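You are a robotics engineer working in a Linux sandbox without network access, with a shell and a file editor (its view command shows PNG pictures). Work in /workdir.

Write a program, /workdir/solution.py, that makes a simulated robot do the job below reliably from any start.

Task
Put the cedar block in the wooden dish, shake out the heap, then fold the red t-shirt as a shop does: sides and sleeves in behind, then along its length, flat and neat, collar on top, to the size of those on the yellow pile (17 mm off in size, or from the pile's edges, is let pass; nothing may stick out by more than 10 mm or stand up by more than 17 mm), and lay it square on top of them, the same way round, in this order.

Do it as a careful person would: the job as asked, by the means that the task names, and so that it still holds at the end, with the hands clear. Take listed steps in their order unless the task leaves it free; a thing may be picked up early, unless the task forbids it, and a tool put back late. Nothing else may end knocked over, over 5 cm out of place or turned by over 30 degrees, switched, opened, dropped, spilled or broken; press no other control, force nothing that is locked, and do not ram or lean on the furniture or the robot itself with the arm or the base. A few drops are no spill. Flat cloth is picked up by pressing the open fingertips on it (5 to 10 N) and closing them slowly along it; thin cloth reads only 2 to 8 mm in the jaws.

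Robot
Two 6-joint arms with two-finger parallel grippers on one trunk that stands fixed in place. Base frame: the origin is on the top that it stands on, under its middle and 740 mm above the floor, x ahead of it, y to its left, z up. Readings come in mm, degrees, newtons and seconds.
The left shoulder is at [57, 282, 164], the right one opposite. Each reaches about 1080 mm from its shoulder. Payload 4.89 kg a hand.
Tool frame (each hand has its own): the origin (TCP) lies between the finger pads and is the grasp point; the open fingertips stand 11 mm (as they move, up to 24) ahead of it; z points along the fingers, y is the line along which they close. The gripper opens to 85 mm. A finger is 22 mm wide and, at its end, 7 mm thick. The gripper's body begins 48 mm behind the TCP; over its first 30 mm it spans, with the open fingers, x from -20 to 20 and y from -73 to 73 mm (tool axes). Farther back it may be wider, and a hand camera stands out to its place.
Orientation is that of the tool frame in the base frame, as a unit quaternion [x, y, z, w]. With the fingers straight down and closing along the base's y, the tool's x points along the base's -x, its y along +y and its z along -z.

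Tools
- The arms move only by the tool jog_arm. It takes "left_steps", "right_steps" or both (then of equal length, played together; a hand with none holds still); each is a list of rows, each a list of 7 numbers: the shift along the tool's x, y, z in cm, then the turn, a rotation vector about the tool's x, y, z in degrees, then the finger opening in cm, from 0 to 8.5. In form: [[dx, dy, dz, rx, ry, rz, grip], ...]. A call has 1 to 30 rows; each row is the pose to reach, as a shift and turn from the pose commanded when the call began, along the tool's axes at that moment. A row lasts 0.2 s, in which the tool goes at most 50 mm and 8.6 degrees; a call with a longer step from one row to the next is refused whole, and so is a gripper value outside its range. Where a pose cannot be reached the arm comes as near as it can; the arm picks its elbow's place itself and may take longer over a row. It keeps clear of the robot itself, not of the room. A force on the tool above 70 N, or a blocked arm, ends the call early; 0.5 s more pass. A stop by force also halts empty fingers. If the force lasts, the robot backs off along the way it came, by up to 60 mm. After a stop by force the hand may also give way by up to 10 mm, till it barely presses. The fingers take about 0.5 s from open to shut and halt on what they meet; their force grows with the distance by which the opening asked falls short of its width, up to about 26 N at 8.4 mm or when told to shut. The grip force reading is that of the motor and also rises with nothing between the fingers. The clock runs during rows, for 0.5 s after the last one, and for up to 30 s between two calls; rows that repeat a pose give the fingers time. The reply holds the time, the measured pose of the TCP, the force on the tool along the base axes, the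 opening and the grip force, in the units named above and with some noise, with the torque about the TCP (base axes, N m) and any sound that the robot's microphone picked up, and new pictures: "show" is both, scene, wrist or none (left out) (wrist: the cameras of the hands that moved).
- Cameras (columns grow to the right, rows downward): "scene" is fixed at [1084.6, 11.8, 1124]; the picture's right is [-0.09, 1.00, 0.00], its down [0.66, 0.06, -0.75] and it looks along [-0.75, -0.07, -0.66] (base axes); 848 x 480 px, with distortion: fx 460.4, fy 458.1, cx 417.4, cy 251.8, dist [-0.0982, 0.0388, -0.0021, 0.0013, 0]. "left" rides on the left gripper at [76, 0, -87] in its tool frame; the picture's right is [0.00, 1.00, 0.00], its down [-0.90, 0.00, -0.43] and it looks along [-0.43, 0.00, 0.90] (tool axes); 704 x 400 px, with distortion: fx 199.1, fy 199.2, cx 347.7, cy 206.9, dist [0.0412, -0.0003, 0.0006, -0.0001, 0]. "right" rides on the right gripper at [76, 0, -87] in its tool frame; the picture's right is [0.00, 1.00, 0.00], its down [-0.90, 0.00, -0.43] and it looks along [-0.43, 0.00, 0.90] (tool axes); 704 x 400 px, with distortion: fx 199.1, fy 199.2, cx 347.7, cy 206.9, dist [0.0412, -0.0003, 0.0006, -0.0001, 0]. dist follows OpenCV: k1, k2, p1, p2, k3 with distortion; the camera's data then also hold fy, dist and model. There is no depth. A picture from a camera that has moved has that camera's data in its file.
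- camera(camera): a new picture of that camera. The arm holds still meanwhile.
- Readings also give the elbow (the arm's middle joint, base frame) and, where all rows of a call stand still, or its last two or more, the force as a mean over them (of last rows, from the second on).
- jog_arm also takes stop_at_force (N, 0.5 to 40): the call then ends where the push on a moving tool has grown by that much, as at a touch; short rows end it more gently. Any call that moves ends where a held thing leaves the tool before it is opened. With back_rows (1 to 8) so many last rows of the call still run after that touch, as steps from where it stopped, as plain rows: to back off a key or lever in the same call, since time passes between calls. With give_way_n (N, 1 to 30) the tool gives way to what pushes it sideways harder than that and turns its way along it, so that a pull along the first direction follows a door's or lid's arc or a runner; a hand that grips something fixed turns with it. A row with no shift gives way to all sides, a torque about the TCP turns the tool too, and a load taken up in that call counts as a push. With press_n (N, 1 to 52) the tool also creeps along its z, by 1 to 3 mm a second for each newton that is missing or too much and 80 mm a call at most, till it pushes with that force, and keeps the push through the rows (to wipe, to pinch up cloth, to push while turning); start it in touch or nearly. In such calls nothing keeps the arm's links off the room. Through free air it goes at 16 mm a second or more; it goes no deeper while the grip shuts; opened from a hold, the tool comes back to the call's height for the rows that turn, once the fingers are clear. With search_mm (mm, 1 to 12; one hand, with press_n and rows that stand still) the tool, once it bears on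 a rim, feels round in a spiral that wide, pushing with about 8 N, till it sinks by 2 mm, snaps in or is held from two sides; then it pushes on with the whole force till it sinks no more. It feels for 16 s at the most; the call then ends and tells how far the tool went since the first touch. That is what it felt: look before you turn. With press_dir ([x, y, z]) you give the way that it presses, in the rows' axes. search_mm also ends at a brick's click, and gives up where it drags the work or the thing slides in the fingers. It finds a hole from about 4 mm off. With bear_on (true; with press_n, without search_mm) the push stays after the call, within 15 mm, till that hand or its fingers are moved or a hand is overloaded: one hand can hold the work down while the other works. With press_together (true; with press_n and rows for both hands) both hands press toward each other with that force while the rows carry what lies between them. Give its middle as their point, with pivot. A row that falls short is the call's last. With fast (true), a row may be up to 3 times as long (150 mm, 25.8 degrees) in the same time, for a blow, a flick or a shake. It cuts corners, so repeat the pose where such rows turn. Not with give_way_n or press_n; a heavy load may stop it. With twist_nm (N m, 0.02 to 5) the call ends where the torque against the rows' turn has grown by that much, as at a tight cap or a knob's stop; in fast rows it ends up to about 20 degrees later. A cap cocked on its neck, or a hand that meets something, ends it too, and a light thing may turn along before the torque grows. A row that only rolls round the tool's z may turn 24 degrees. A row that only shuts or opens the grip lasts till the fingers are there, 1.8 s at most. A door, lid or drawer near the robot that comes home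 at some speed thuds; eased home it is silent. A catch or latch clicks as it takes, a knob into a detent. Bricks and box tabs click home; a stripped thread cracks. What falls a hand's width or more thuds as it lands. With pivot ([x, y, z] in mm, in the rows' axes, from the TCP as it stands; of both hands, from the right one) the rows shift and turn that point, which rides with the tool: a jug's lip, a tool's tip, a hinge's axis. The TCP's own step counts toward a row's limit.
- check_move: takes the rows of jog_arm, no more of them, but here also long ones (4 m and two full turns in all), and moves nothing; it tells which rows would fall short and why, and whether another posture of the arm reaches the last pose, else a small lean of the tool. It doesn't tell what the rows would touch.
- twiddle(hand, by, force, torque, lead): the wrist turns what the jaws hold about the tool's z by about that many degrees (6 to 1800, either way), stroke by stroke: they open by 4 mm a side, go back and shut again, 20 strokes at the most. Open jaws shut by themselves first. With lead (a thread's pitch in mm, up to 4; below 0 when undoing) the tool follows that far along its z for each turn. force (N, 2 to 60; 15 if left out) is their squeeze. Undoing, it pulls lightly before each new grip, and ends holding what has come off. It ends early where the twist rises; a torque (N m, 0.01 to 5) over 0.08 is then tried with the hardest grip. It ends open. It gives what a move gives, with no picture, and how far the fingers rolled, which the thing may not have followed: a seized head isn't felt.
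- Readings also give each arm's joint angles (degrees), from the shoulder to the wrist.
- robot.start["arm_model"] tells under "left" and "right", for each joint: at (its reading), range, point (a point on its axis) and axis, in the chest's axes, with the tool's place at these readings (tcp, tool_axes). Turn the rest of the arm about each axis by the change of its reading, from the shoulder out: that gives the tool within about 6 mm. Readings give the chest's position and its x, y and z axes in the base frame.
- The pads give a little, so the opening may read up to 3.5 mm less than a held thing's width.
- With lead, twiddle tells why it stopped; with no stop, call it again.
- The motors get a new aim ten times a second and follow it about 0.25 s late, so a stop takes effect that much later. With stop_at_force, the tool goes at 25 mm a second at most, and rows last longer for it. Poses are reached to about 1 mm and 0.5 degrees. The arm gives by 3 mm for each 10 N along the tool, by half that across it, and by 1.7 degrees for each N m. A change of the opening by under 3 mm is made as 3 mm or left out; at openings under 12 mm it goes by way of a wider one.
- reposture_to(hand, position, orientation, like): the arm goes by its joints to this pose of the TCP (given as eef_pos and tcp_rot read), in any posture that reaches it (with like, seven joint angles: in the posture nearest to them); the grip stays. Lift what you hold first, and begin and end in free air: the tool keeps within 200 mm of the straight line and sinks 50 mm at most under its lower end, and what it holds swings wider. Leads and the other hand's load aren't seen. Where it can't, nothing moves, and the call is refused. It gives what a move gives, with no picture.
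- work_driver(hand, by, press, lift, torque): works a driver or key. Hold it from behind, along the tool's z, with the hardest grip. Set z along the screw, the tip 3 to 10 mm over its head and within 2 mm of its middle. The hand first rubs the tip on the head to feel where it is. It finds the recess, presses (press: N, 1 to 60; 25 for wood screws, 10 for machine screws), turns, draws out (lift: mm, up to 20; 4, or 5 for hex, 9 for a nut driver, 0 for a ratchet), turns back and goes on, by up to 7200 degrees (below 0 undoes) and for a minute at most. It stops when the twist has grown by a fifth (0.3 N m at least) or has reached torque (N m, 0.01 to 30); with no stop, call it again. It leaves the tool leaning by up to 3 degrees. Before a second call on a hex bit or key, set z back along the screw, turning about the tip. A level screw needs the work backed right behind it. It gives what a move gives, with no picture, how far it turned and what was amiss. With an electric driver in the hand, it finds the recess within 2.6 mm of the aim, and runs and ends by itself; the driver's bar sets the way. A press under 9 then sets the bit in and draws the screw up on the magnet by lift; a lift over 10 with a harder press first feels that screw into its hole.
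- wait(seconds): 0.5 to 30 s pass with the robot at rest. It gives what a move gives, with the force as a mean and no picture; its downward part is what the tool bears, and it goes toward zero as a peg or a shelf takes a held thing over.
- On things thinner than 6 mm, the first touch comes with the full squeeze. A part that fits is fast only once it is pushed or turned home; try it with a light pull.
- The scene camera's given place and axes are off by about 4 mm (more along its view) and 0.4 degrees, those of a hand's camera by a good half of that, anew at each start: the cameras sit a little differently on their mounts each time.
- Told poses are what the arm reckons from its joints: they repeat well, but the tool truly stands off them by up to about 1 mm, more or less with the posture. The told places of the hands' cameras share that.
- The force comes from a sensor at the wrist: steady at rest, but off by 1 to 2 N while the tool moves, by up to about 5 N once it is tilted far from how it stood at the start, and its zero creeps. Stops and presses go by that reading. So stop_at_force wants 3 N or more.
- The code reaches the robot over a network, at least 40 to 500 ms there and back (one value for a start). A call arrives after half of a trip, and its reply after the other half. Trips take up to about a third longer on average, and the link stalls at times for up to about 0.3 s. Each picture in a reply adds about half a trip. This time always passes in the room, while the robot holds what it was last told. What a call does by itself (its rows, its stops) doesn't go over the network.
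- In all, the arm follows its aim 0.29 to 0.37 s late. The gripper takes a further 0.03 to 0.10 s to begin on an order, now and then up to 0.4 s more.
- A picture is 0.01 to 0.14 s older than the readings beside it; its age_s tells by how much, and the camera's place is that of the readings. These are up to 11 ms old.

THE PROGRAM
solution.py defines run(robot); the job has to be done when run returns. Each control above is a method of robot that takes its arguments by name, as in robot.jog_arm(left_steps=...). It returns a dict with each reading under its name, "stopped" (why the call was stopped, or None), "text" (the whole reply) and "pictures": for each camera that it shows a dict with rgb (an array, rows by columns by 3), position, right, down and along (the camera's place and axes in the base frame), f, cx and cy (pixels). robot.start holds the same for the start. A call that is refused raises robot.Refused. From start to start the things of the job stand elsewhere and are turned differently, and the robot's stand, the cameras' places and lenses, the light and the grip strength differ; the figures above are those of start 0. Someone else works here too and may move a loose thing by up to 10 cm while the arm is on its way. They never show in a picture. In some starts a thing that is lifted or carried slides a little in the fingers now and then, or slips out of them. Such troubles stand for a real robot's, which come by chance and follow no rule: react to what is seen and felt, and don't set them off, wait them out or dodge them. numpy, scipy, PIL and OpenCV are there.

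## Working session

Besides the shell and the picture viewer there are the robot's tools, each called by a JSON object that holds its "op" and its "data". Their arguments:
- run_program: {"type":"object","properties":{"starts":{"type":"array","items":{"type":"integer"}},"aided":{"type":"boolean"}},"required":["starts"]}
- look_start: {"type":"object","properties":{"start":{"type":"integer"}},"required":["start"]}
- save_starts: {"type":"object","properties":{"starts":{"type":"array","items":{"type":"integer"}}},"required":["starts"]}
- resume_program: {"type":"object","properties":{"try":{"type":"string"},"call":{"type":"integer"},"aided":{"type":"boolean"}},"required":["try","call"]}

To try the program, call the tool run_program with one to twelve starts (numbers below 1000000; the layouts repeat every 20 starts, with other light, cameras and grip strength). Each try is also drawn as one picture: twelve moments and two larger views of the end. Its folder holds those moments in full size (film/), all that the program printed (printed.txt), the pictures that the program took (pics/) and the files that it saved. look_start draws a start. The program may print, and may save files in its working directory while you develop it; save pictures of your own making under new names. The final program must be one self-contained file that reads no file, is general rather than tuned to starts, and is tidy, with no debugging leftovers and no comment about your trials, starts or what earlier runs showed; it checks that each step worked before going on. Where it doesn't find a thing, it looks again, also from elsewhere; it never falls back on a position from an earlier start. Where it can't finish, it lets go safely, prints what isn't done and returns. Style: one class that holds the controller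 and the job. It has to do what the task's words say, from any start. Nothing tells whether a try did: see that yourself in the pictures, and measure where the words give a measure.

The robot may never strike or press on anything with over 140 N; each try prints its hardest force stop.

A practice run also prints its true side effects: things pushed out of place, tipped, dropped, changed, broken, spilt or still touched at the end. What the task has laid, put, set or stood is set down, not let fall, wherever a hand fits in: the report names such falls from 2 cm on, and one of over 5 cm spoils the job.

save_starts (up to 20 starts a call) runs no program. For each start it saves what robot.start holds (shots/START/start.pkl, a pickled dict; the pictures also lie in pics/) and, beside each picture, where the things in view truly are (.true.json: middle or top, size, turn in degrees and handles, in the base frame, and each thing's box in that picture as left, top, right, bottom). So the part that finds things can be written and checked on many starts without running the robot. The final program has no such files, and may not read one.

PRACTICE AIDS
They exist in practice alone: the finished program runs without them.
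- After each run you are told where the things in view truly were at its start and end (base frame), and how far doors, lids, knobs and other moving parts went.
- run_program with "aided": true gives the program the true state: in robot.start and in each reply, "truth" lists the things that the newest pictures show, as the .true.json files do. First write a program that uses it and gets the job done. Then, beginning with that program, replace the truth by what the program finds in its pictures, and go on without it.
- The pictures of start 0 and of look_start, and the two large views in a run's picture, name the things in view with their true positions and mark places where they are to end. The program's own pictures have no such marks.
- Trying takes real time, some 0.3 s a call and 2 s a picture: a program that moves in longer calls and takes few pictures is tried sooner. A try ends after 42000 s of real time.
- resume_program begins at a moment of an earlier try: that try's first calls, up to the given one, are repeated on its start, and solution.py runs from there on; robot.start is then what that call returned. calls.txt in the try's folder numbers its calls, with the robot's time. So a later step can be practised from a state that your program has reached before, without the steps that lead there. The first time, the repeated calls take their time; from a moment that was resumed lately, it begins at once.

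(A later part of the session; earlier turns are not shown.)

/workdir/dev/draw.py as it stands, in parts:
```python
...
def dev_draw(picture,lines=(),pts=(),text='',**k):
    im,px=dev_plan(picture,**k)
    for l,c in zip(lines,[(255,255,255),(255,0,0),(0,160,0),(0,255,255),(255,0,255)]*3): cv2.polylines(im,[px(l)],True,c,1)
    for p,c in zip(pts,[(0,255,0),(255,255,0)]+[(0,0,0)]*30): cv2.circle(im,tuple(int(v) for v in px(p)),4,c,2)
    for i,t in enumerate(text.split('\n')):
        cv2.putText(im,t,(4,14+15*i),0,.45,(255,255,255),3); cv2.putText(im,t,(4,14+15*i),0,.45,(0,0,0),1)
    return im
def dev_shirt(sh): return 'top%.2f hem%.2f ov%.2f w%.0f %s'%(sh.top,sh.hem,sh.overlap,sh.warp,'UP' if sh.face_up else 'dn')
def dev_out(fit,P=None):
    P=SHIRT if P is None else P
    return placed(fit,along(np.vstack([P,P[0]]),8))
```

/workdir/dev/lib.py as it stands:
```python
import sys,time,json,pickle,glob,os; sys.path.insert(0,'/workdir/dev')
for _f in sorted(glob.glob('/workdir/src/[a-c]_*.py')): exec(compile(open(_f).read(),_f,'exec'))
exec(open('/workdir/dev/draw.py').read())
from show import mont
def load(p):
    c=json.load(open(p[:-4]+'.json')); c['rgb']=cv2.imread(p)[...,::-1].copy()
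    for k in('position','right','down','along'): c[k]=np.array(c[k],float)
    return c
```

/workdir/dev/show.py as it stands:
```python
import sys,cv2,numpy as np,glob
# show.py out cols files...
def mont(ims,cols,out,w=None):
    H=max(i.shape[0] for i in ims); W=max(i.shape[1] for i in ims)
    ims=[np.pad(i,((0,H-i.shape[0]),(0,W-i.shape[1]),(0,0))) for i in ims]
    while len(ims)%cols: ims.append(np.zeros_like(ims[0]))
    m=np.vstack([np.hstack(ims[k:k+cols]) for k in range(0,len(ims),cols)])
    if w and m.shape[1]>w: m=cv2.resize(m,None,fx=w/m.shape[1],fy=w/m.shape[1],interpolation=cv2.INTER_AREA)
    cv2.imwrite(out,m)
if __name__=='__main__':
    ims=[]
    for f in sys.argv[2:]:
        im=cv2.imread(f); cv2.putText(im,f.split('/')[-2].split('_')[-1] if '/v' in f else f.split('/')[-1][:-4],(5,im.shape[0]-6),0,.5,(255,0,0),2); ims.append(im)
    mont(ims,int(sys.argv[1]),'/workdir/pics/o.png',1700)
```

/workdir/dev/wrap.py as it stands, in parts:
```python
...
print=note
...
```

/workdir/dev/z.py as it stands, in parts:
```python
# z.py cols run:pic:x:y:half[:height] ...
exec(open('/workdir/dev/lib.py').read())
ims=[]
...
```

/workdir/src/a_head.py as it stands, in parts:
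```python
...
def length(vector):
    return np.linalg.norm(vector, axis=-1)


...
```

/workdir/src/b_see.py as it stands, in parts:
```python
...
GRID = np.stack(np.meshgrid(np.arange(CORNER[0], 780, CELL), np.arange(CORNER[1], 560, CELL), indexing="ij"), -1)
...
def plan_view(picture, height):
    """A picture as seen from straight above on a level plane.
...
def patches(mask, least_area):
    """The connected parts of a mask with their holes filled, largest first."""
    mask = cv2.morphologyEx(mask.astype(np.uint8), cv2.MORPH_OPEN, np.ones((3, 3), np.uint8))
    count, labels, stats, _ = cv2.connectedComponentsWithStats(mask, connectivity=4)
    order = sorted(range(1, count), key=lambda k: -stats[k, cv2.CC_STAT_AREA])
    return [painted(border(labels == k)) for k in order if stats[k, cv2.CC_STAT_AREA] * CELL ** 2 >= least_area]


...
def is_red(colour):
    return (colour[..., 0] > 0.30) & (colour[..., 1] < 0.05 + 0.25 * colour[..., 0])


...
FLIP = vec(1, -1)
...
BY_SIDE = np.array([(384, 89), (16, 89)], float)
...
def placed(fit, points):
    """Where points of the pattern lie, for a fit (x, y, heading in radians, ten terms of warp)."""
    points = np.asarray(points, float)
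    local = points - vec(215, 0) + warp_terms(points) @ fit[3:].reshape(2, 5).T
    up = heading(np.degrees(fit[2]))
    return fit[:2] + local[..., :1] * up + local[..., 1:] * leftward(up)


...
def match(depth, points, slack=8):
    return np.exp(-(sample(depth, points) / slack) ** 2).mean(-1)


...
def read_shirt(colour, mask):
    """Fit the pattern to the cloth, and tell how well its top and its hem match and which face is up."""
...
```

View /workdir/pics/o.png

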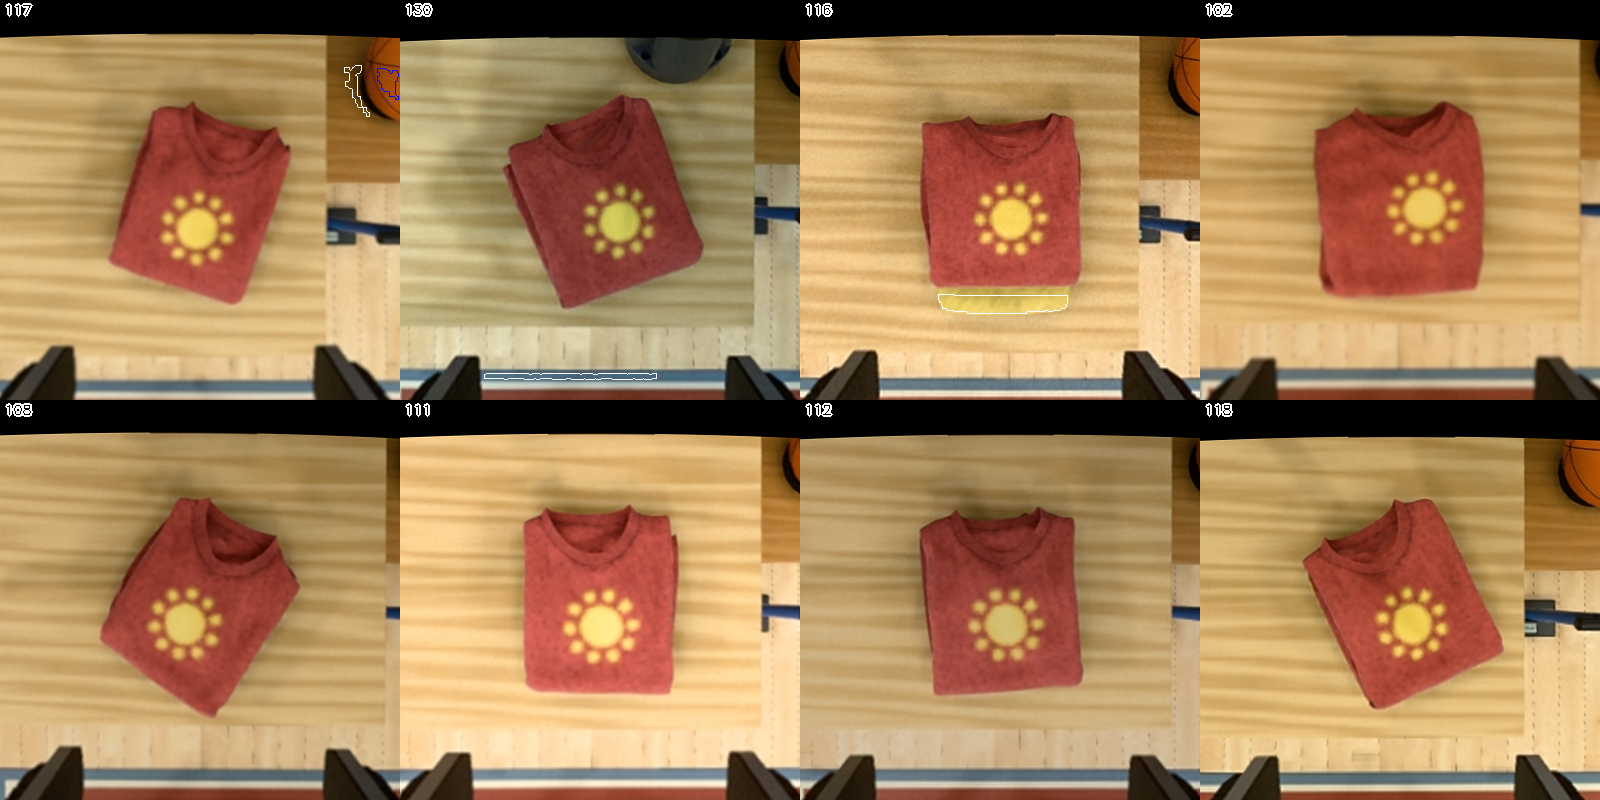

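```bash
cd /workdir; for r in 038_start116 036_start107 036_start114 038_start112 038_start111; do echo "#### $r"; sed -n '/== collar_down/,$p' runs/$r/log.txt | cut -c1-330; done; ls runs/038_start116 runs/038_start116/film; tail -22 runs/038_start116/calls.txt | cut -c1-200
```

```text
#### 038_start116
 72   226  2617 == collar_down
 75   236  2670 pinched l[377, 123, -1, -167, -1, 5] o=2.1 F[0, 3, 13] r[231, 82, -1, 13, -13, 2] o=5.5 F[0, 2, 6]
 76   239  2722 release l[464, -264, 16, -167, 0, 0] o=2.1 F[0, 0, 2] r[314, -292, 16, 13, 0, 0] o=5.1 F[0, 2, 3]
 80   249  2765 work packet UP {'middle': [374, -199], 'angle': 102.1, 'size': [218, 185]} R [-90, -92, -93, -95, -94, -94, -91, -91] L [90, 92, 93, 93, 93, 91, 91, 93]  {'lies_open': 0.26, 'top_z': 39, 'own_corners': [[437, -262, 9], [375, -290, 8], [444, -203, 21], [413, -227, 5]], 'neck': [383, -292, 7]}
 80   249  2765 == stack
 82   251  2767 find_pile {'middle': [418, 290], 'angle': 180.0, 'size': [218, 182]}
 85   262  2848 pinched l[291, -139, 0, 15, -12, -3] o=4.4 F[-1, 5, 14] r[422, -103, 0, 195, 12, 3] o=7.2 F[-2, 4, 16]
 85   262  2848 route [357, -121, 0, 195, 136] [[349, -76, 45, 191], [338, -12, 85, 184], [287, 283, 105, 153], [340, 355, 105, 128], [371, 345, 105, 105], [400, 300, 95, 89], [464, 292, 80, 90], [490, 291, 63, 90], [504, 291, 53, 90]]
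 87   275  3143 release l[504, 359, 53, -90, 0, 0] o=2.9 F[-2, 0, 3] r[505, 223, 53, 90, 0, 0] o=6.5 F[-2, 0, 3]
 90   281  3185 work packet UP {'middle': [412, 285], 'angle': 2.4, 'size': [209, 191]} R [-91, -94, -97, -98, -97, -94, -93, -89] L [95, 98, 97, 96, 95, 95, 94, 95] ONPILE [-18, -2, -2, 8] off [-6, -5] turn 2.4 {'lies_open': 0.28, 'top_z': 73, 'own_corners': [[324, 235, 45], [316, 314, 39], [391, 226, 64], [363, 252, 46]], 'nec
 95   297  3293 work packet UP {'middle': [414, 284], 'angle': 2.4, 'size': [209, 191]} R [-93, -93, -96, -97, -98, -93, -92, -90] L [96, 99, 98, 97, 94, 96, 95, 94] ONPILE [-18, -4, -4, 8] off [-4, -6] turn 2.4 {'lies_open': 0.28, 'top_z': 70, 'own_corners': [[323, 234, 44], [316, 314, 38], [390, 226, 62], [363, 252, 46]], 'nec
 95   297  3293 setback: the shirt has lost its shape
 95   297  3293 Traceback (most recent call last):
  File "solution.py", line 1388, in run
    try: experiment(J); builtins.print('ok',round(J.reply['time_s']),round(time.time()-_t0))
         ~~~~~~~~~~^^^
  File "solution.py", line 1405, in experiment
    def experiment(J): J.run()
                       ~~~~~^^
  File "solution.py", line 1284, in run
    self.do_shirt()
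    ~~~~~~~~~~~~~^^
  File "solution.py", line 1271, in do_shirt
    self.fold_and_stack()
    ~~~~~~~~~~~~~~~~~~~^^
  File "solution.py", line 1347, in g
    if before: before(J,*a,**k)
               ~~~~~~^^^^^^^^^^
  File "solution.py", line 1401, in _round
    if DEV.rounds>LIMIT.rounds: raise Stop('restart')
                                ^^^^^^^^^^^^^^^^^^^^^
<run_path>.Stop: restart

#### 036_start107
 68   196  2388 == collar_down
 71   206  2470 pinched l[293, -6, -1, -152, -2, 4] o=3.1 F[-1, 2, 10] r[158, -76, -1, 28, -2, 4] o=3.5 F[0, 3, 13]
 72   209  2547 release l[471, -338, 16, -152, 0, 0] o=2.7 F[0, 0, 1] r[339, -413, 16, 28, 0, 0] o=3.1 F[0, 1, 2]
 76   218  2611 work packet UP {'middle': [373, -312], 'angle': 114.6, 'size': [222, 183]} R [-93, -92, -91, -91, -92, -93, -94, -93] L [90, 91, 91, 91, 92, 92, 93, 94]  {'lies_open': 0.26, 'top_z': 42, 'own_corners': [[444, -373, 11], [389, -398, 10], [429, -290, 22], [408, -291, 11]], 'neck': [407, -404, 8]}
 76   218  2611 == stack
 78   221  2614 find_pile {'middle': [472, 178], 'angle': 181.2, 'size': [220, 184]}
 78   221  2614 == tow
 80   227  2705 pinched l[520, 570, 280, 0, 0, 0] o=84.6 F[-1, -1, 0] r[338, -236, 1, 25, 0, 0] o=3.9 F[0, 1, 12]
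 81   230  2786 release l[520, 570, 280, 0, 0, 0] o=84.6 F[-1, -1, 0] r[399, -50, 14, -17, 0, 0] o=3.5 F[0, -1, 0]
 84   234  2829 work packet UP {'middle': [379, -140], 'angle': 74.9, 'size': [222, 180]} R [-92, -91, -90, -90, -90, -90, -89, -88] L [90, 89, 91, 93, 92, 89, 90, 87]  {'lies_open': 0.26, 'top_z': 42, 'own_corners': [[393, -238, 10], [331, -221, 10], [432, -156, 23], [417, -149, 10]], 'neck': [343, -230, 7]}
 84   234  2829 == stack
 86   237  2832 find_pile {'middle': [471, 177], 'angle': 180.0, 'size': [220, 184]}
 89   246  2942 pinched l[334, -45, 0, -12, -12, 3] o=7.0 F[0, 5, 17] r[467, -73, 0, 168, 0, 0] o=3.1 F[1, 4, 16]
 89   246  2942 route [400, -59, 0, 168, 136] [[400, -16, 40, 164], [399, 27, 70, 161], [399, 107, 85, 155], [429, 177, 85, 135], [474, 195, 85, 115], [514, 187, 75, 101], [544, 179, 62, 93], [559, 177, 53, 93]]
 90   253  3169 release l[555, 245, 53, -87, 0, 0] o=6.2 F[-1, -1, 2] r[562, 109, 53, 93, 0, 0] o=2.3 F[0, 0, 1]
 93   258  3218 work packet UP {'middle': [459, 177], 'angle': 1.6, 'size': [213, 186]} R [-100, -99, -95, -96, -94, -93, -91, -90] L [98, 97, 95, 94, 92, 93, 91, 92] ONPILE [-21, 5, 0, 7] off [-12, 0] turn 1.6 {'lies_open': 0.27, 'top_z': 74, 'own_corners': [[360, 125, 45], [361, 197, 53], [456, 123, 66], [453, 124, 51]], 'neck
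 98   273  3387 work packet UP {'middle': [459, 176], 'angle': 1.5, 'size': [212, 186]} R [-101, -98, -94, -93, -94, -92, -91, -89] L [99, 98, 96, 93, 93, 92, 92, 93] ONPILE [-21, 5, 0, 9] off [-12, -1] turn 1.5 {'lies_open': 0.27, 'top_z': 74, 'own_corners': [[360, 125, 45], [361, 197, 53], [456, 123, 65], [453, 124, 51]], 'nec
 98   273  3387 setback: the shirt has lost its shape
 98   273  3387 Traceback (most recent call last):
  File "solution.py", line 1364, in run
    try: experiment(J); builtins.print('ok',round(J.reply['time_s']),round(time.time()-_t0))
         ~~~~~~~~~~^^^
  File "solution.py", line 1381, in experiment
    def experiment(J): J.run()
                       ~~~~~^^
  File "solution.py", line 1260, in run
    self.do_shirt()
    ~~~~~~~~~~~~~^^
  File "solution.py", line 1247, in do_shirt
    self.fold_and_stack()
    ~~~~~~~~~~~~~~~~~~~^^
  File "solution.py", line 1323, in g
    if before: before(J,*a,**k)
               ~~~~~~^^^^^^^^^^
  File "solution.py", line 1377, in _round
    if DEV.rounds>LIMIT.rounds: raise Stop('restart')
                                ^^^^^^^^^^^^^^^^^^^^^
<run_path>.Stop: restart

#### 036_start114
 86   297  3657 == collar_down
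 89   308  3705 pinched l[284, 118, -1, -163, 10, 8] o=3.6 F[-2, 3, 12] r[138, 75, -1, 17, -1, 5] o=4.4 F[0, 3, 11]
 90   310  3758 release l[393, -242, 16, -163, 0, 0] o=3.2 F[-1, 0, 1] r[250, -293, 16, 17, -16, 32] o=3.6 F[-1, -2, 0]
 94   322  3811 work packet UP {'middle': [302, -205], 'angle': 112.1, 'size': [228, 180]} R [-80, -85, -86, -90, -90, -90, -93, -92] L [81, 85, 87, 89, 91, 91, 93, 94]  {'lies_open': 0.26, 'top_z': 38, 'own_corners': [[375, -255, 14], [321, -278, 9], [365, -200, 27], [303, -204, 5]], 'neck': [336, -288, 5]}
 94   322  3811 == stack
 96   325  3814 find_pile {'middle': [311, 277], 'angle': 171.9, 'size': [222, 184]}
 96   325  3814 == tow
 98   332  3861 pinched l[520, 570, 280, 0, 0, 0] o=85.2 F[0, 0, 0] r[270, -124, 1, 22, 0, 0] o=3.6 F[-1, 3, 12]
 99   335  3914 release l[520, 570, 280, 0, 0, 0] o=85.2 F[0, 0, 0] r[206, 63, 14, 19, 0, 0] o=3.6 F[0, 0, 0]
102   340  3942 work packet UP {'middle': [227, -31], 'angle': 101.0, 'size': [225, 180]} R [-83, -86, -88, -90, -90, -90, -90, -90] L [84, 86, 88, 90, 90, 90, 89, 92]  {'lies_open': 0.25, 'top_z': 37, 'own_corners': [[287, -97, 14], [228, -109, 10], [288, -40, 26], [227, -32, 5]], 'neck': [241, -121, 7]}
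102   340  3942 == stack
104   344  3945 find_pile {'middle': [311, 278], 'angle': 172.9, 'size': [222, 183]}
107   355  4010 pinched l[144, 37, 0, 13, 0, 0] o=4.8 F[-1, 5, 20] r[277, 67, 0, 193, 12, 3] o=7.7 F[-1, 4, 15]
107   355  4011 route [210, 52, 0, 193, 136] [[216, 95, 40, 181], [222, 138, 70, 169], [232, 217, 85, 146], [270, 283, 85, 126], [317, 295, 85, 106], [356, 282, 75, 92], [385, 270, 62, 84], [399, 266, 53, 84]]
109   365  4184 release l[406, 334, 53, -96, 0, 0] o=4.1 F[-1, 0, 1] r[393, 199, 53, 84, 0, 0] o=6.5 F[-2, 0, 3]
112   371  4221 work packet UP {'middle': [305, 274], 'angle': -5.9, 'size': [222, 187]} R [-91, -95, -94, -95, -92, -92, -90, -91] L [96, 96, 95, 93, 93, 93, 92, 92] ONPILE [-8, 2, -3, 5] off [-5, -4] turn 1.2 {'lies_open': 0.27, 'top_z': 75, 'own_corners': [[213, 234, 53], [224, 297, 52], [277, 223, 61], [295, 274, 47]], 'neck
117   388  4324 work packet UP {'middle': [305, 274], 'angle': -5.9, 'size': [222, 187]} R [-93, -95, -95, -95, -92, -92, -92, -92] L [96, 96, 95, 93, 93, 93, 91, 92] ONPILE [-8, 2, -3, 5] off [-5, -4] turn 1.3 {'lies_open': 0.26, 'top_z': 73, 'own_corners': [[213, 234, 53], [224, 297, 51], [277, 222, 59], [295, 274, 46]], 'neck
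123   394  4331 relief [58, 62, 68, 70, 110] {'lies_open': 0.26, 'top_z': 73, 'own_corners': [[213, 234, 53], [224, 297, 51], [277, 222, 59], [295, 274, 46]], 'neck': [212, 292, 55]}
125   397  4334 find_dish {'middle': [359, -505], 'angle': 29.9, 'size': [162, 112]}
126   397  4335 find_block {'middle': [361, -498], 'angle': 28.6, 'size': [72, 45], 'floor': np.int64(6)}
127   400  4337 done
#### 038_start112
 72   219  2771 == collar_down
 75   230  2817 pinched l[390, 79, -1, -168, -1, 5] o=4.5 F[-1, 2, 10] r[242, 44, -1, 12, -13, 2] o=3.5 F[-1, 1, 6]
 76   232  2869 release l[476, -310, 16, -168, 0, 0] o=3.8 F[-1, 1, 3] r[327, -341, 16, 12, 0, 0] o=3.5 F[-1, 1, 2]
 80   242  2907 work packet UP {'middle': [389, -256], 'angle': 98.4, 'size': [231, 180]} R [-87, -87, -88, -89, -91, -90, -89, -89] L [90, 90, 90, 89, 90, 91, 91, 93]  {'lies_open': 0.26, 'top_z': 35, 'own_corners': [[432, -327, 10], [387, -345, 7], [449, -271, 15], [407, -282, 5]], 'neck': [408, -352, 2]}
 80   242  2907 == stack
 82   244  2909 find_pile {'middle': [447, 236], 'angle': 187.1, 'size': [222, 183]}
 85   255  3004 pinched l[309, -179, 0, 9, -12, -2] o=8.4 F[0, 5, 15] r[443, -157, 0, 189, 12, 2] o=6.3 F[0, 3, 16]
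 85   255  3005 route [376, -168, 0, 189, 136] [[370, -123, 45, 186], [362, -59, 85, 180], [326, 214, 105, 158], [369, 292, 105, 133], [402, 287, 105, 110], [437, 246, 95, 94], [501, 245, 80, 95], [527, 247, 63, 95], [541, 249, 53, 95]]
 87   268  3266 release l[535, 317, 53, -85, 0, 0] o=3.8 F[-3, 0, 3] r[547, 181, 53, 95, 0, 0] o=5.2 F[-2, 0, 1]
 90   274  3307 work packet UP {'middle': [445, 241], 'angle': 5.1, 'size': [224, 185]} R [-92, -92, -92, -92, -92, -91, -89, -89] L [97, 95, 93, 91, 93, 92, 92, 92] ONPILE [-2, 0, 11, -7] off [-2, 5] turn -2.1 {'lies_open': 0.27, 'top_z': 71, 'own_corners': [[365, 201, 51], [357, 250, 52], [431, 182, 59], [408, 225, 47]], 'neck
 95   289  3413 work packet UP {'middle': [444, 241], 'angle': 5.1, 'size': [224, 185]} R [-92, -92, -92, -92, -92, -92, -90, -90] L [97, 95, 93, 91, 93, 91, 92, 92] ONPILE [-2, 0, 11, -7] off [-2, 5] turn -2.0 {'lies_open': 0.27, 'top_z': 71, 'own_corners': [[365, 201, 51], [356, 251, 51], [431, 183, 57], [408, 225, 47]], 'neck
102   295  3419 relief [58, 62, 68, 68, 110] {'lies_open': 0.27, 'top_z': 71, 'own_corners': [[365, 201, 51], [356, 251, 51], [431, 183, 57], [408, 225, 47]], 'neck': [346, 238, 46]}
104   297  3422 find_dish {'middle': [422, -503], 'angle': 171.9, 'size': [164, 114]}
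105   297  3422 find_block {'middle': [422, -500], 'angle': 172.9, 'size': [69, 31], 'floor': np.int64(6)}
106   300  3424 done
#### 038_start111
142   500  4841 == collar_down
145   512  4889 pinched l[394, 79, -1, -169, -1, 5] o=2.7 F[-2, 3, 13] r[244, 53, -1, 11, -13, 3] o=4.5 F[-1, 3, 8]
146   515  4928 release l[470, -306, 16, -169, 0, 0] o=2.4 F[-2, 1, 2] r[321, -338, 16, 11, 0, 0] o=3.3 F[0, 2, 3]
150   524  4978 work packet UP {'middle': [384, -253], 'angle': 100.4, 'size': [230, 181]} R [-88, -88, -89, -90, -90, -91, -90, -93] L [81, 87, 90, 91, 90, 90, 92, 91]  {'lies_open': 0.27, 'top_z': 41, 'own_corners': [[425, -322, 8], [376, -314, 5], [445, -269, 20], [353, -245, 9]], 'neck': [424, -352, 2]}
150   524  4978 == stack
152   527  4980 find_pile {'middle': [447, 253], 'angle': 183.5, 'size': [220, 184]}
155   538  5040 pinched l[301, -177, 0, 8, -12, -2] o=7.2 F[-2, 3, 11] r[435, -157, 0, 188, 12, 2] o=8.1 F[-3, 4, 18]
155   538  5041 route [368, -167, 0, 188, 136] [[363, -122, 45, 184], [356, -58, 85, 179], [324, 238, 105, 152], [372, 313, 105, 127], [404, 305, 105, 103], [436, 262, 95, 88], [500, 258, 80, 89], [526, 258, 63, 89], [540, 259, 53, 89]]
157   551  5278 release l[542, 327, 53, -91, 0, 0] o=3.9 F[-4, 0, 6] r[539, 191, 53, 89, 0, 0] o=6.9 F[-2, 0, 4]
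160   557  5321 work packet UP {'middle': [442, 254], 'angle': -2.1, 'size': [228, 185]} R [-96, -93, -92, -92, -91, -90, -89, -88] L [90, 93, 94, 95, 93, 90, 91, 92] ONPILE [-3, 3, 5, -2] off [-6, 2] turn -5.6 {'lies_open': 0.27, 'top_z': 70, 'own_corners': [[360, 230, 51], [378, 273, 47], [414, 200, 60], [450, 289, 50]], 'neck
165   573  5463 work packet UP {'middle': [442, 255], 'angle': -1.8, 'size': [228, 184]} R [-96, -94, -93, -92, -92, -91, -90, -89] L [90, 93, 93, 92, 93, 89, 88, 91] ONPILE [-1, 3, 5, -1] off [-5, 2] turn -5.3 {'lies_open': 0.27, 'top_z': 71, 'own_corners': [[360, 230, 51], [378, 273, 47], [413, 200, 58], [450, 289, 50]], 'neck
172   580  5471 relief [58, 64, 66, 68, 110] {'lies_open': 0.27, 'top_z': 71, 'own_corners': [[360, 230, 51], [378, 273, 47], [413, 200, 58], [450, 289, 50]], 'neck': [339, 241, 43]}
174   583  5474 find_dish {'middle': [447, -546], 'angle': 14.6, 'size': [165, 114]}
175   583  5475 find_block {'middle': [448, -546], 'angle': 11.3, 'size': [73, 43], 'floor': np.int64(6)}
176   586  5477 done
runs/038_start116:
calls.txt
film
film.png
log.txt
pics
printed.txt
solution.py
v026_draw_out.jpg
v035_open_up.jpg
v046_relay.jpg
v056_first_side.jpg
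v066_work.jpg
v072_work.jpg
v080_work.jpg
v090_work.jpg
v095_work.jpg

runs/038_start116/film:
00_0s.png
01_23s.png
02_36s.png
03_60s.png
04_82s.png
05_106s.png
06_122s.png
07_153s.png
08_194s.png
09_233s.png
10_262s.png
11_298s.png
74 233.4 s jog_arm
75 236.5 s jog_arm
76 239.3 s jog_arm
77 241.7 s jog_arm
78 245.2 s jog_arm
79 248.6 s jog_arm
80 248.8 s camera
81 250.8 s jog_arm
82 251.0 s camera
83 255.1 s jog_arm
84 259.0 s jog_arm
85 262.1 s jog_arm
86 268.9 s jog_arm
87 275.2 s jog_arm
88 277.4 s jog_arm
89 281.1 s jog_arm
90 281.3 s camera
91 284.3 s jog_arm
92 289.9 s jog_arm
93 295.2 s jog_arm
94 297.4 s jog_arm
95 297.6 s camera
```

```bash
cd /workdir; python3 dev/lg.py 038 111 118 134 104 127 | cut -c1-200 | grep -v '^ *\(tight\|room\)' | grep 'cloth\|== [0-9]'; for k in 111 117 118 134; do grep -n 'camera' runs/038_start$k/calls.txt | wc -l; ls runs/038_start$k/pics | grep png | wc -l; done; ls runs/038_start117/pics | grep png | tr '\n' ' '; grep camera runs/038_start117/calls.txt | cut -d' ' -f1 | tr '\n' ' '
```

```text
== 111
24 cloth top0.00 hem0.35 ov0.22 w30 dn CUT 0.226 cloth top0.00 hem0.33 ov0.25 w30 dn 0.2   == draw_out   pinched  r[216,124,0,0] o=8.4 F10   lay at [142,8,90]
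35 cloth top0.00 hem0.49 ov0.37 w32 dn CUT 0.3137 cloth top0.29 hem0.29 ov0.47 w49 dn 0.31   == open_up   pinched l[108,58,0,3,12,1] o=6.3 F12 r[376,72,0,183] o=4.5 F12   lay at [165,-272,126]
49 cloth top0.49 hem0.32 ov0.63 w36 UP CUT 0.4751 cloth top0.55 hem0.37 ov0.64 w39 UP 0.47   == open_up   pinched l[342,-98,0,-109] o=5.1 F6 r[238,-392,0,41,18,16] o=3.6 F7   lay at [224,-283,126]
61 cloth top0.89 hem0.97 ov0.96 w12 dn 0.95   == relay   pinched l[180,-90,0,22] o=2.7 F5 r[410,4,0,202] o=3.6 F8   lay at [153,-50,90]
71 cloth top0.50 hem0.96 ov0.92 w19 UP 0.83   == relay   pinched l[502,80,0,-90] o=3.9 F5 r[500,-198,0,90] o=5.1 F6   lay at [165,-38,78]
80 cloth top0.89 hem0.95 ov0.94 w11 dn 0.93   == relay   pinched l[542,28,0,-99] o=4.5 F4 r[506,-200,0,81] o=3.6 F6   lay at [153,-62,90]
89 cloth top0.54 hem0.98 ov0.93 w18 UP 0.85   == relay   pinched l[506,72,0,-92] o=3.9 F6 r[498,-214,0,88] o=3.6 F6   lay at [189,-50,84]
98 cloth top0.89 hem0.97 ov0.93 w11 dn 0.92   == relay   pinched l[558,16,0,-102] o=3.3 F4 r[510,-212,0,78] o=4.5 F6   lay at [153,-62,90]
107 cloth top0.54 hem0.97 ov0.93 w20 UP 0.87   == open_up   pinched l[508,70,0,-186] o=4.8 F5 r[162,108,0,-6] o=2.4 F6   lay at [224,-283,126]
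118 cloth top0.95 hem0.98 ov0.94 w11 UP 0.94   == relay   pinched l[320,40,0,-139] o=4.8 F5 r[110,-142,0,41,18,16] o=5.7 F10   lay at [165,-272,126]
127 cloth top0.93 hem0.98 ov0.94 w13 UP 0.91   == first_side   pinched l[514,-144,0,-147] o=3.9 F4 r[207,-346,0,33,20,13] o=3.9 F6   lay at [281,-132,102]
== 118
28 cloth top0.54 hem0.02 ov0.26 w33 UP 0.2   == draw_out   pinched  r[226,132,0,0] o=8.2 F16   lay at [142,8,90]
37 cloth top0.38 hem0.26 ov0.33 w43 dn 0.24   == open_up   pinched l[120,36,0,-23] o=6.5 F16 r[408,70,0,187] o=4.8 F8   lay at [176,-272,126]
48 cloth top0.63 hem0.53 ov0.69 w44 UP 0.51   == open_up   pinched l[382,-136,0,-114] o=3.1 F5 r[262,-400,0,36,20,14] o=5.1 F9   lay at [188,-271,126]
58 cloth top0.90 hem0.96 ov0.97 w16 dn 0.95   == relay   pinched l[154,-80,0,18] o=4.1 F5 r[392,-2,0,198] o=4.4 F6   lay at [153,-50,90]
68 cloth top0.69 hem0.96 ov0.95 w24 UP 0.89   == relay   pinched l[496,70,0,-93] o=4.4 F5 r[484,-198,0,87] o=4.4 F6   lay at [177,-50,90]
77 cloth top0.78 hem0.94 ov0.95 w10 dn 0.94   == relay   pinched l[516,72,0,-90] o=4.8 F5 r[514,-174,0,90] o=3.7 F7   lay at [153,-50,90]
86 cloth top0.41 hem0.97 ov0.92 w25 UP 0.84   == relay   pinched l[490,90,0,-90] o=4.4 F5 r[490,-188,0,90] o=4.1 F6   lay at [189,-50,90]
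95 cloth top0.82 hem0.97 ov0.97 w11 dn 0.98   == relay   pinched l[522,80,0,-89] o=4.4 F6 r[526,-178,0,91] o=2.7 F6   lay at [153,-50,90]
104 cloth top0.43 hem0.99 ov0.93 w24 UP 0.84   == open_up   pinched l[490,84,0,-195] o=4.8 F5 r[198,162,0,-15] o=3.7 F6   lay at [188,-271,126]
115 cloth top0.96 hem0.95 ov0.96 w16 UP 0.97   == relay   pinched l[262,70,0,-133] o=4.4 F6 r[78,-130,0,47,16,18] o=4.4 F9   lay at [165,-50,90]
124 cloth top0.86 hem0.98 ov0.94 w15 UP 0.94   == first_side   pinched l[524,-152,0,-181] o=4.1 F6 r[161,-146,0,-1,24,0] o=4.4 F9   lay at [270,-108,102]
== 134
24 cloth top0.00 hem0.46 ov0.18 w33 dn CUT 0.2126 cloth top0.00 hem0.39 ov0.23 w30 dn 0.21   == draw_out   pinched  r[56,108,0,30,10,6] o=2.8 F10   lay at [83,-38,78]
35 cloth top0.33 hem0.32 ov0.45 w22 dn 0.41   == open_up   pinched l[86,-52,0,2,24,1] o=4.7 F5 r[514,-38,0,182] o=2.5 F9   lay at [165,-97,114]
46 cloth top0.83 hem0.36 ov0.76 w30 UP 0.69   == relay   pinched l[390,6,0,-203,11,-5] o=3.1 F2 r[182,96,0,-23] o=1.9 F7   lay at [118,-62,90]
56 cloth top0.71 hem0.92 ov0.92 w12 UP 0.89   == relay   pinched l[468,94,0,-87] o=4.7 F3 r[482,-188,0,93] o=2.8 F4   lay at [107,-50,84]
65 cloth top0.74 hem0.98 ov0.92 w14 dn 0.92   == relay   pinched l[470,4,0,-100] o=4.7 F4 r[432,-210,0,80] o=3.1 F7   lay at [118,-62,90]
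74 cloth top0.37 hem0.92 ov0.89 w18 UP 0.79   == relay   pinched l[466,80,0,-89] o=4.7 F4 r[472,-188,0,91] o=4.0 F4   lay at [107,-38,84]
83 cloth top0.78 hem0.90 ov0.92 w16 dn 0.92   == relay   pinched l[460,74,0,-92] o=4.7 F2 r[450,-186,0,88] o=2.5 F5   lay at [118,-50,90]
92 cloth top0.50 hem0.91 ov0.91 w19 UP 0.87   == open_up   pinched l[474,100,0,-183] o=5.3 F2 r[124,120,0,-3] o=3.7 F7   lay at [118,-15,72]
103 cloth top0.89 hem0.98 ov0.93 w12 UP 0.92   == relay   pinched l[428,80,0,-196] o=1.9 F4 r[162,156,0,-16] o=2.5 F5   lay at [95,-38,78]
113 cloth top0.88 hem0.98 ov0.93 w17 UP 0.94   == first_side     room -2.3 {'left': [[518,405,276,-5,0,0,32],[432,-217,22,-192,0,0,32]],'right': [[306,-120,462,0,16,8,32],[72,-138,22,8,24,3,32]]}
== 104
24 cloth top0.56 hem0.00 ov0.19 w26 UP CUT 0.2126 cloth top0.00 hem0.35 ov0.24 w29 dn 0.21   == draw_out   pinched  r[196,116,0,0] o=8.4 F9   lay at [154,-26,84]
35 cloth top0.47 hem0.22 ov0.42 w45 dn 0.28   == open_up   pinched l[394,20,0,-168] o=4.1 F7 r[224,-16,0,12] o=7.3 F25   lay at [142,-73,90]
46 cloth top0.00 hem0.70 ov0.54 w43 dn 0.4   == open_up   pinched l[124,12,0,-25,11,-5] o=4.9 F6 r[412,-124,0,155] o=4.1 F7   lay at [188,-283,126]
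57 cloth top0.96 hem0.89 ov0.92 w18 UP 0.86   == relay   pinched l[274,-4,0,-141] o=2.4 F7 r[82,-162,0,69,8,22] o=4.3 F10   lay at [188,-260,120]
67 cloth top0.95 hem0.92 ov0.96 w13 UP 0.94   == first_side   pinched l[542,-174,0,-153] o=4.9 F7 r[220,-339,0,27,21,11] o=1.9 F10   lay at [294,-155,96]
== 127
24 cloth top0.00 hem0.38 ov0.26 w32 dn 0.2   == draw_out   pinched  r[264,48,0,0] o=8.4 F12   lay at [154,-26,84]
33 cloth top0.00 hem0.54 ov0.36 w23 dn 0.3   == open_up   pinched l[104,10,0,-13,23,-5] o=5.6 F15 r[390,-56,0,167] o=5.6 F13   lay at [188,-271,120]
44 cloth top0.72 hem0.47 ov0.72 w46 UP 0.5   == open_up   pinched l[98,-142,0,-5] o=4.8 F5 r[402,-168,0,175] o=4.4 F16   lay at [188,-271,120]
55 cloth top0.10 hem0.66 ov0.55 w30 dn 0.48   == open_up   pinched l[92,-120,0,-4] o=2.8 F4 r[402,-140,0,176] o=4.8 F7   lay at [224,-283,126]
66 cloth top0.14 hem0.46 ov0.54 w35 dn 0.42   == open_up   pinched l[98,-142,0,0] o=2.8 F2 r[416,-144,0,180] o=4.0 F6   lay at [188,-271,120]
77 cloth top0.00 hem0.58 ov0.47 w28 dn 0.44   == open_up   pinched l[394,-150,0,-114] o=4.0 F4 r[270,-426,0,36,19,14] o=4.8 F11   lay at [224,-295,126]
87 cloth top0.72 hem0.73 ov0.86 w28 UP 0.76   == relay   pinched l[286,-32,0,-142] o=2.0 F4 r[114,-168,0,68,9,22] o=4.0 F11   lay at [200,-319,120]
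97 cloth top0.68 hem0.92 ov0.88 w20 UP 0.76   == open_up   pinched l[562,-178,0,-140] o=4.0 F6 r[264,-426,0,40,18,15] o=3.6 F4   lay at [211,-307,126]
107 cloth top0.67 hem0.71 ov0.79 w31 dn 0.66   == relay   pinched l[472,-264,0,-125] o=4.4 F3 r[338,-458,0,55] o=5.2 F22   lay at [165,-50,78]
116 cloth top0.74 hem0.93 ov0.92 w12 UP 0.83   == first_side   pinched l[469,-208,0,-194] o=4.4 F6 r[114,-117,0,6,24,2] o=2.0 F10   lay at [247,-248,120]
35
38
27
30
34
37
21
24
000_left.png 000_right.png 000_scene.png 002_right.png 003_left.png 005_right.png 008_right.png 010_right.png 017_right.png 023_right.png 024_right.png 026_left.png 029_right.png 031_right.png 045_right.png 062_right.png 076_right.png 089_right.png 100_right.png 112_right.png 123_right.png 136_right.png 148_right.png 159_right.png 166_right.png 175_right.png 177_left.png 186_left.png 192_left.png 193_left.png 2 3 5 7 9 14 19 20 22 24 26 35 46 56 65 74 83 92 103 113 123 129 137 139 147 152 153 
```

```bash
cd /workdir; cat >> dev/lib.py <<'E'
def pic_of(r,call):
    d=f'/workdir/runs/{r[:3]}_start{r[4:]}'
    calls=[int(l.split()[0]) for l in open(d+'/calls.txt') if l.strip().endswith('camera')]
    fs=[f for f in sorted(glob.glob(d+'/pics/*.png')) if '/000_' not in f]
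    return load(fs[calls.index(call)-len(calls)])
E
cat > dev/zs.py <<'E'
# zs.py cols run_start:call ...   zoomed plan views of the shirt with its fit
exec(open('/workdir/dev/lib.py').read())
ims=[]
for a in sys.argv[2:]:
    r,c,*o=a.split(':'); p=pic_of(r,int(c)); colour,seen=plan_view(p,3)
    m=patches(ndimage.binary_closing(is_red(colour)&seen&(GRID[...,0]<650),iterations=2),9000)[0]; sh=read_shirt(colour,m); x,y=GRID[m].mean(0); h=280
    ims.append(dev_draw(p,[dev_out(sh.fit)] if not o else [],placed(sh.fit,BY_SIDE*FLIP) if not o else [],text=a+' '+dev_shirt(sh),box=(x-h,x+h,y-h,y+h),s=2*h*int(sys.argv[1])/1600))
mont(ims,int(sys.argv[1]),'/workdir/pics/o.png')
E
python3 dev/zs.py 4 038_117:56 038_117:74 038_117:92 038_117:113 038_111:71 038_111:89 038_118:68 038_118:86 038_134:56 038_134:74 038_130:68 038_111:127
```

```text
(no output)
```

View /workdir/pics/o.png

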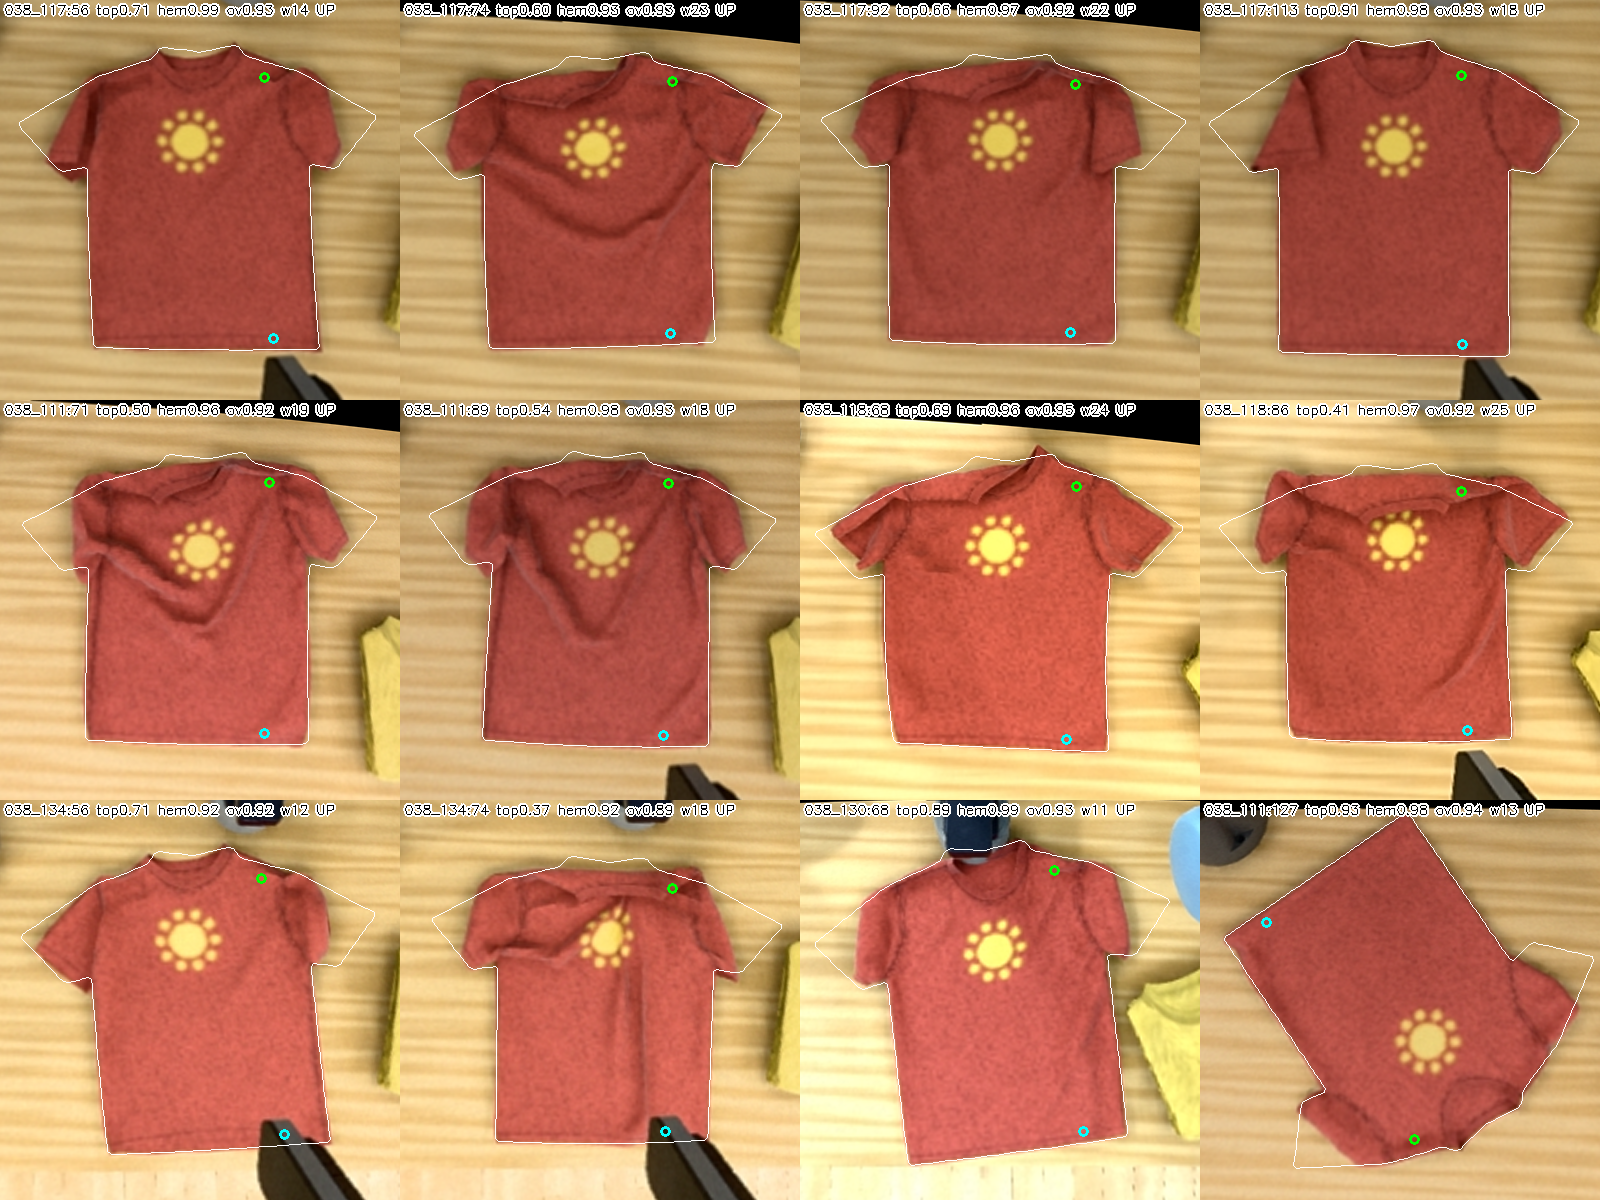

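```bash
cd /workdir; ls runs | sed 's/_start.*//' | uniq -c | tr '\n' ' '; cat > dev/stat.py <<'E'
# per lay: kind, flip, result
exec(open('/workdir/dev/lib.py').read())
import re
def see(r,c):
    p=pic_of(r,c); colour,seen=plan_view(p,3)
    m=patches(ndimage.binary_closing(is_red(colour)&seen&(GRID[...,0]<650),iterations=2),9000)[0]; return read_shirt(colour,m)
rows=[]
for d in sorted(sum([glob.glob(f'/workdir/runs/{n}_start*') for n in sys.argv[1:]],[])):
    r=d.split('/')[-1].replace('start',''); ev=[]; last=None; step=None
    for l in open(d+'/log.txt'):
        m=re.match(r'\s*(\d+)\s+\d+\s+\d+ (.*)',l)
        if not m: continue
        c,t=int(m[1]),m[2]
        if t.startswith('cloth'):
            last=(c,t.split(' {')[0][6:])
            if ev and ev[-1]['step']!='first_side': ev[-1]['after']=last
        elif t.startswith('=='): step=t[3:].strip()
        elif t.startswith('pinched') and step in('relay','open_up','draw_out','first_side'):
            P=np.array([[float(x) for x in q.split(',')[:2]] for q in re.findall(r'[lr]\[([^\]]*)\]',t)]); ev.append(dict(step=step,before=last,P=P,o=re.findall(r'o=([\d.]+)',t),after=None))
        elif t.startswith('work') and ev and ev[-1]['step']=='first_side' and not ev[-1]['after']: ev[-1]['after']=(c,t[5:16])
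    s=''
    for e in ev:
        k=e['step'][0]
        if k=='r':
            sh=see(r,e['before'][0]); k='T' if length(e['P'].mean(0)-placed(sh.fit,(384,0)))<100 else 'H' if length(e['P'].mean(0)-placed(sh.fit,(14,0)))<100 else 'S'
            if e['after']: k+='f' if ('UP' in e['before'][1])!=('UP' in e['after'][1]) else 'n'
        if k in'do': s+=' '+k+('' if not e['after'] else '(%s)'%e['after'][1].split()[2][3:]+e['after'][1].split()[4][0]); continue
        s+=' | %s %s'%(k,e['after'] and '%d:%s'%(e['after'][0],e['after'][1].replace('0.','.').replace(' whole','')))
        if k=='f': s+=' o'+'/'.join(e['o'])
    print(r,s,flush=True)
E
python3 dev/stat.py 033 034 035 036 038 2>&1 | tail -60
```

```text
      1 002       1 003       1 004       1 005       3 006       1 007       1 008       1 009       1 010       1 011       1 012      12 013       8 014      12 015       4 016       1 017       1 018       1 019       1 020       1 021       1 022       1 023       1 024       1 025       1 026       1 027       4 028       1 029       1 030       1 031       1 032       1 033       1 034       1 035      12 036       1 037      12 038 033_8 
034_8 
035_8 
036_100  d(.45)d o(.77)U | Tn 56:top.74 hem.97 ov.94 w14 UP | f 66:one side in o3.6/4.5
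036_101  d(.50)d o(.79)U | Tn 56:top.77 hem.98 ov.93 w15 UP | f 66:one side in o5.2/5.2
036_103  d(.48)d o(.73)U | Tn 56:top.63 hem.97 ov.93 w14 UP | Hf 65:top.73 hem.98 ov.94 w13 dn | Tf 75:top.84 hem.99 ov.95 w15 UP | f 85:one side in o3.6/4.0
036_105  d(.47)d o(.78)U | Tn 58:top.72 hem.97 ov.92 w14 UP o(.88)d o(.78)U | Tf 89:top.75 hem.98 ov.93 w13 dn | Hf 100:top.84 hem.96 ov.95 w11 UP CUT | f 109:one side in o4.0/4.4
036_106  d(.32)d d(.43)d o(.74)U | Tf 80:top.44 hem.97 ov.90 w21 dn | Hf 89:top.78 hem.94 ov.93 w13 UP | f 100:None dn {'m o3.3/4.1
036_107  d(.42)d o(.79)d | Tf 52:top.90 hem.97 ov.96 w13 UP | f 62:one side in o4.7/4.7
036_109  d(.53)d d(.50)d o(.76)U | Tn 77:top.80 hem.98 ov.94 w14 UP | f 87:one side in o3.5/4.4
036_110  d(.45)d o(.47)d o(.86)d | Hf 67:top.49 hem.48 ov.77 w32 UP o(.84)d o(.76)U o(.66)d | Hf 107:top.80 hem.97 ov.93 w17 UP | f 118:None dn {'m o5.2/4.4
036_113  d(.45)d o(.76)U | Tn 71:top.89 hem.98 ov.95 w12 UP | f 81:one side in o4.0/4.4
036_114  d(.43)d o(.38)d o(.78)U | Tn 70:top.78 hem.97 ov.94 w9 UP | f 80:one side in o3.6/3.6
036_115  d(.51)d o(.73)U | Tn 57:top.79 hem.97 ov.90 w11 UP | f 67:one side in o4.0/3.1
036_119  d(.46)d o(.77)U | Tn 57:top.75 hem.98 ov.93 w15 UP | f 67:one side in o4.5/4.8
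038_102  d(.43)d o(.45)d o(.91)U | Hn 63:top.80 hem.92 ov.92 w14 UP | f 74:one side in o2.5/3.2
038_104  d(.42)d o(.54)d o(.92)U | Hn 67:top.95 hem.92 ov.96 w13 UP | f 77:None dn {'m o4.9/1.9
038_108  d(.37)d o(.72)U o(.93)d | Tf 66:top.72 hem.97 ov.93 w14 UP | f 76:one side in o4.1/4.1
038_111  d(.47)d o(.64)U o(.96)d | Tf 71:top.50 hem.96 ov.92 w19 UP | Hf 80:top.89 hem.95 ov.94 w11 dn | Tf 89:top.54 hem.98 ov.93 w18 UP | Hf 98:top.89 hem.97 ov.93 w11 dn | Tf 107:top.54 hem.97 ov.93 w20 UP o(.94)U | Hn 127:top.93 hem.98 ov.94 w13 UP | f 136:one side in o3.9/3.9
038_112  d(.53)d o(.77)U | Tn 56:top.74 hem.98 ov.93 w13 UP | f 66:one side in o3.5/5.2
038_116  d(.51)d o(.76)U | Tn 56:top.76 hem.98 ov.95 w13 UP | f 66:one side in o4.0/3.2
038_117  d(.52)d o(.77)U | Tn 56:top.71 hem.99 ov.93 w14 UP | Hf 65:top.78 hem.92 ov.96 w15 dn | Tf 74:top.60 hem.93 ov.93 w23 UP | Hf 83:top.92 hem.96 ov.97 w15 dn | Tf 92:top.66 hem.97 ov.92 w22 UP o(.96)d | Tf 113:top.91 hem.98 ov.93 w18 UP | f 123:one side in o5.1/4.8
038_118  d(.33)d o(.69)U o(.97)d | Tf 68:top.69 hem.96 ov.95 w24 UP | Hf 77:top.78 hem.94 ov.95 w10 dn | Tf 86:top.41 hem.97 ov.92 w25 UP | Hf 95:top.82 hem.97 ov.97 w11 dn | Tf 104:top.43 hem.99 ov.93 w24 UP o(.96)U | Hn 124:top.86 hem.98 ov.94 w15 UP | f 134:one side in o4.1/4.4
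038_126  d(.40)d d(.50)d d(.47)d d(.50)d d(.51)d d(.31)d d(.37)d d(.38)d d(.56)d d(.46)d d(.40)d d(.46)d d
038_127  d(.36)d o(.72)U o(.55)d o(.54)d o(.47)d o(.86)U | Hn 97:top.68 hem.92 ov.88 w20 UP o(.79)d | Hf 116:top.74 hem.93 ov.92 w12 UP | f 128:None dn {'m o4.4/2.0
038_130  d(.49)d o(.68)d | Hn 57:top.93 hem.94 ov.93 w9 dn | Tf 68:top.89 hem.99 ov.93 w11 UP | f 78:one side in o4.5/4.8
038_134  d(.45)d o(.76)U | Tn 56:top.71 hem.92 ov.92 w12 UP | Hf 65:top.74 hem.98 ov.92 w14 dn | Tf 74:top.37 hem.92 ov.89 w18 UP | Hf 83:top.78 hem.90 ov.92 w16 dn | Tf 92:top.50 hem.91 ov.91 w19 UP o(.93)U | Hn 113:top.88 hem.98 ov.93 w17 UP | f 125:None dn {'m o4.0/2.8
```

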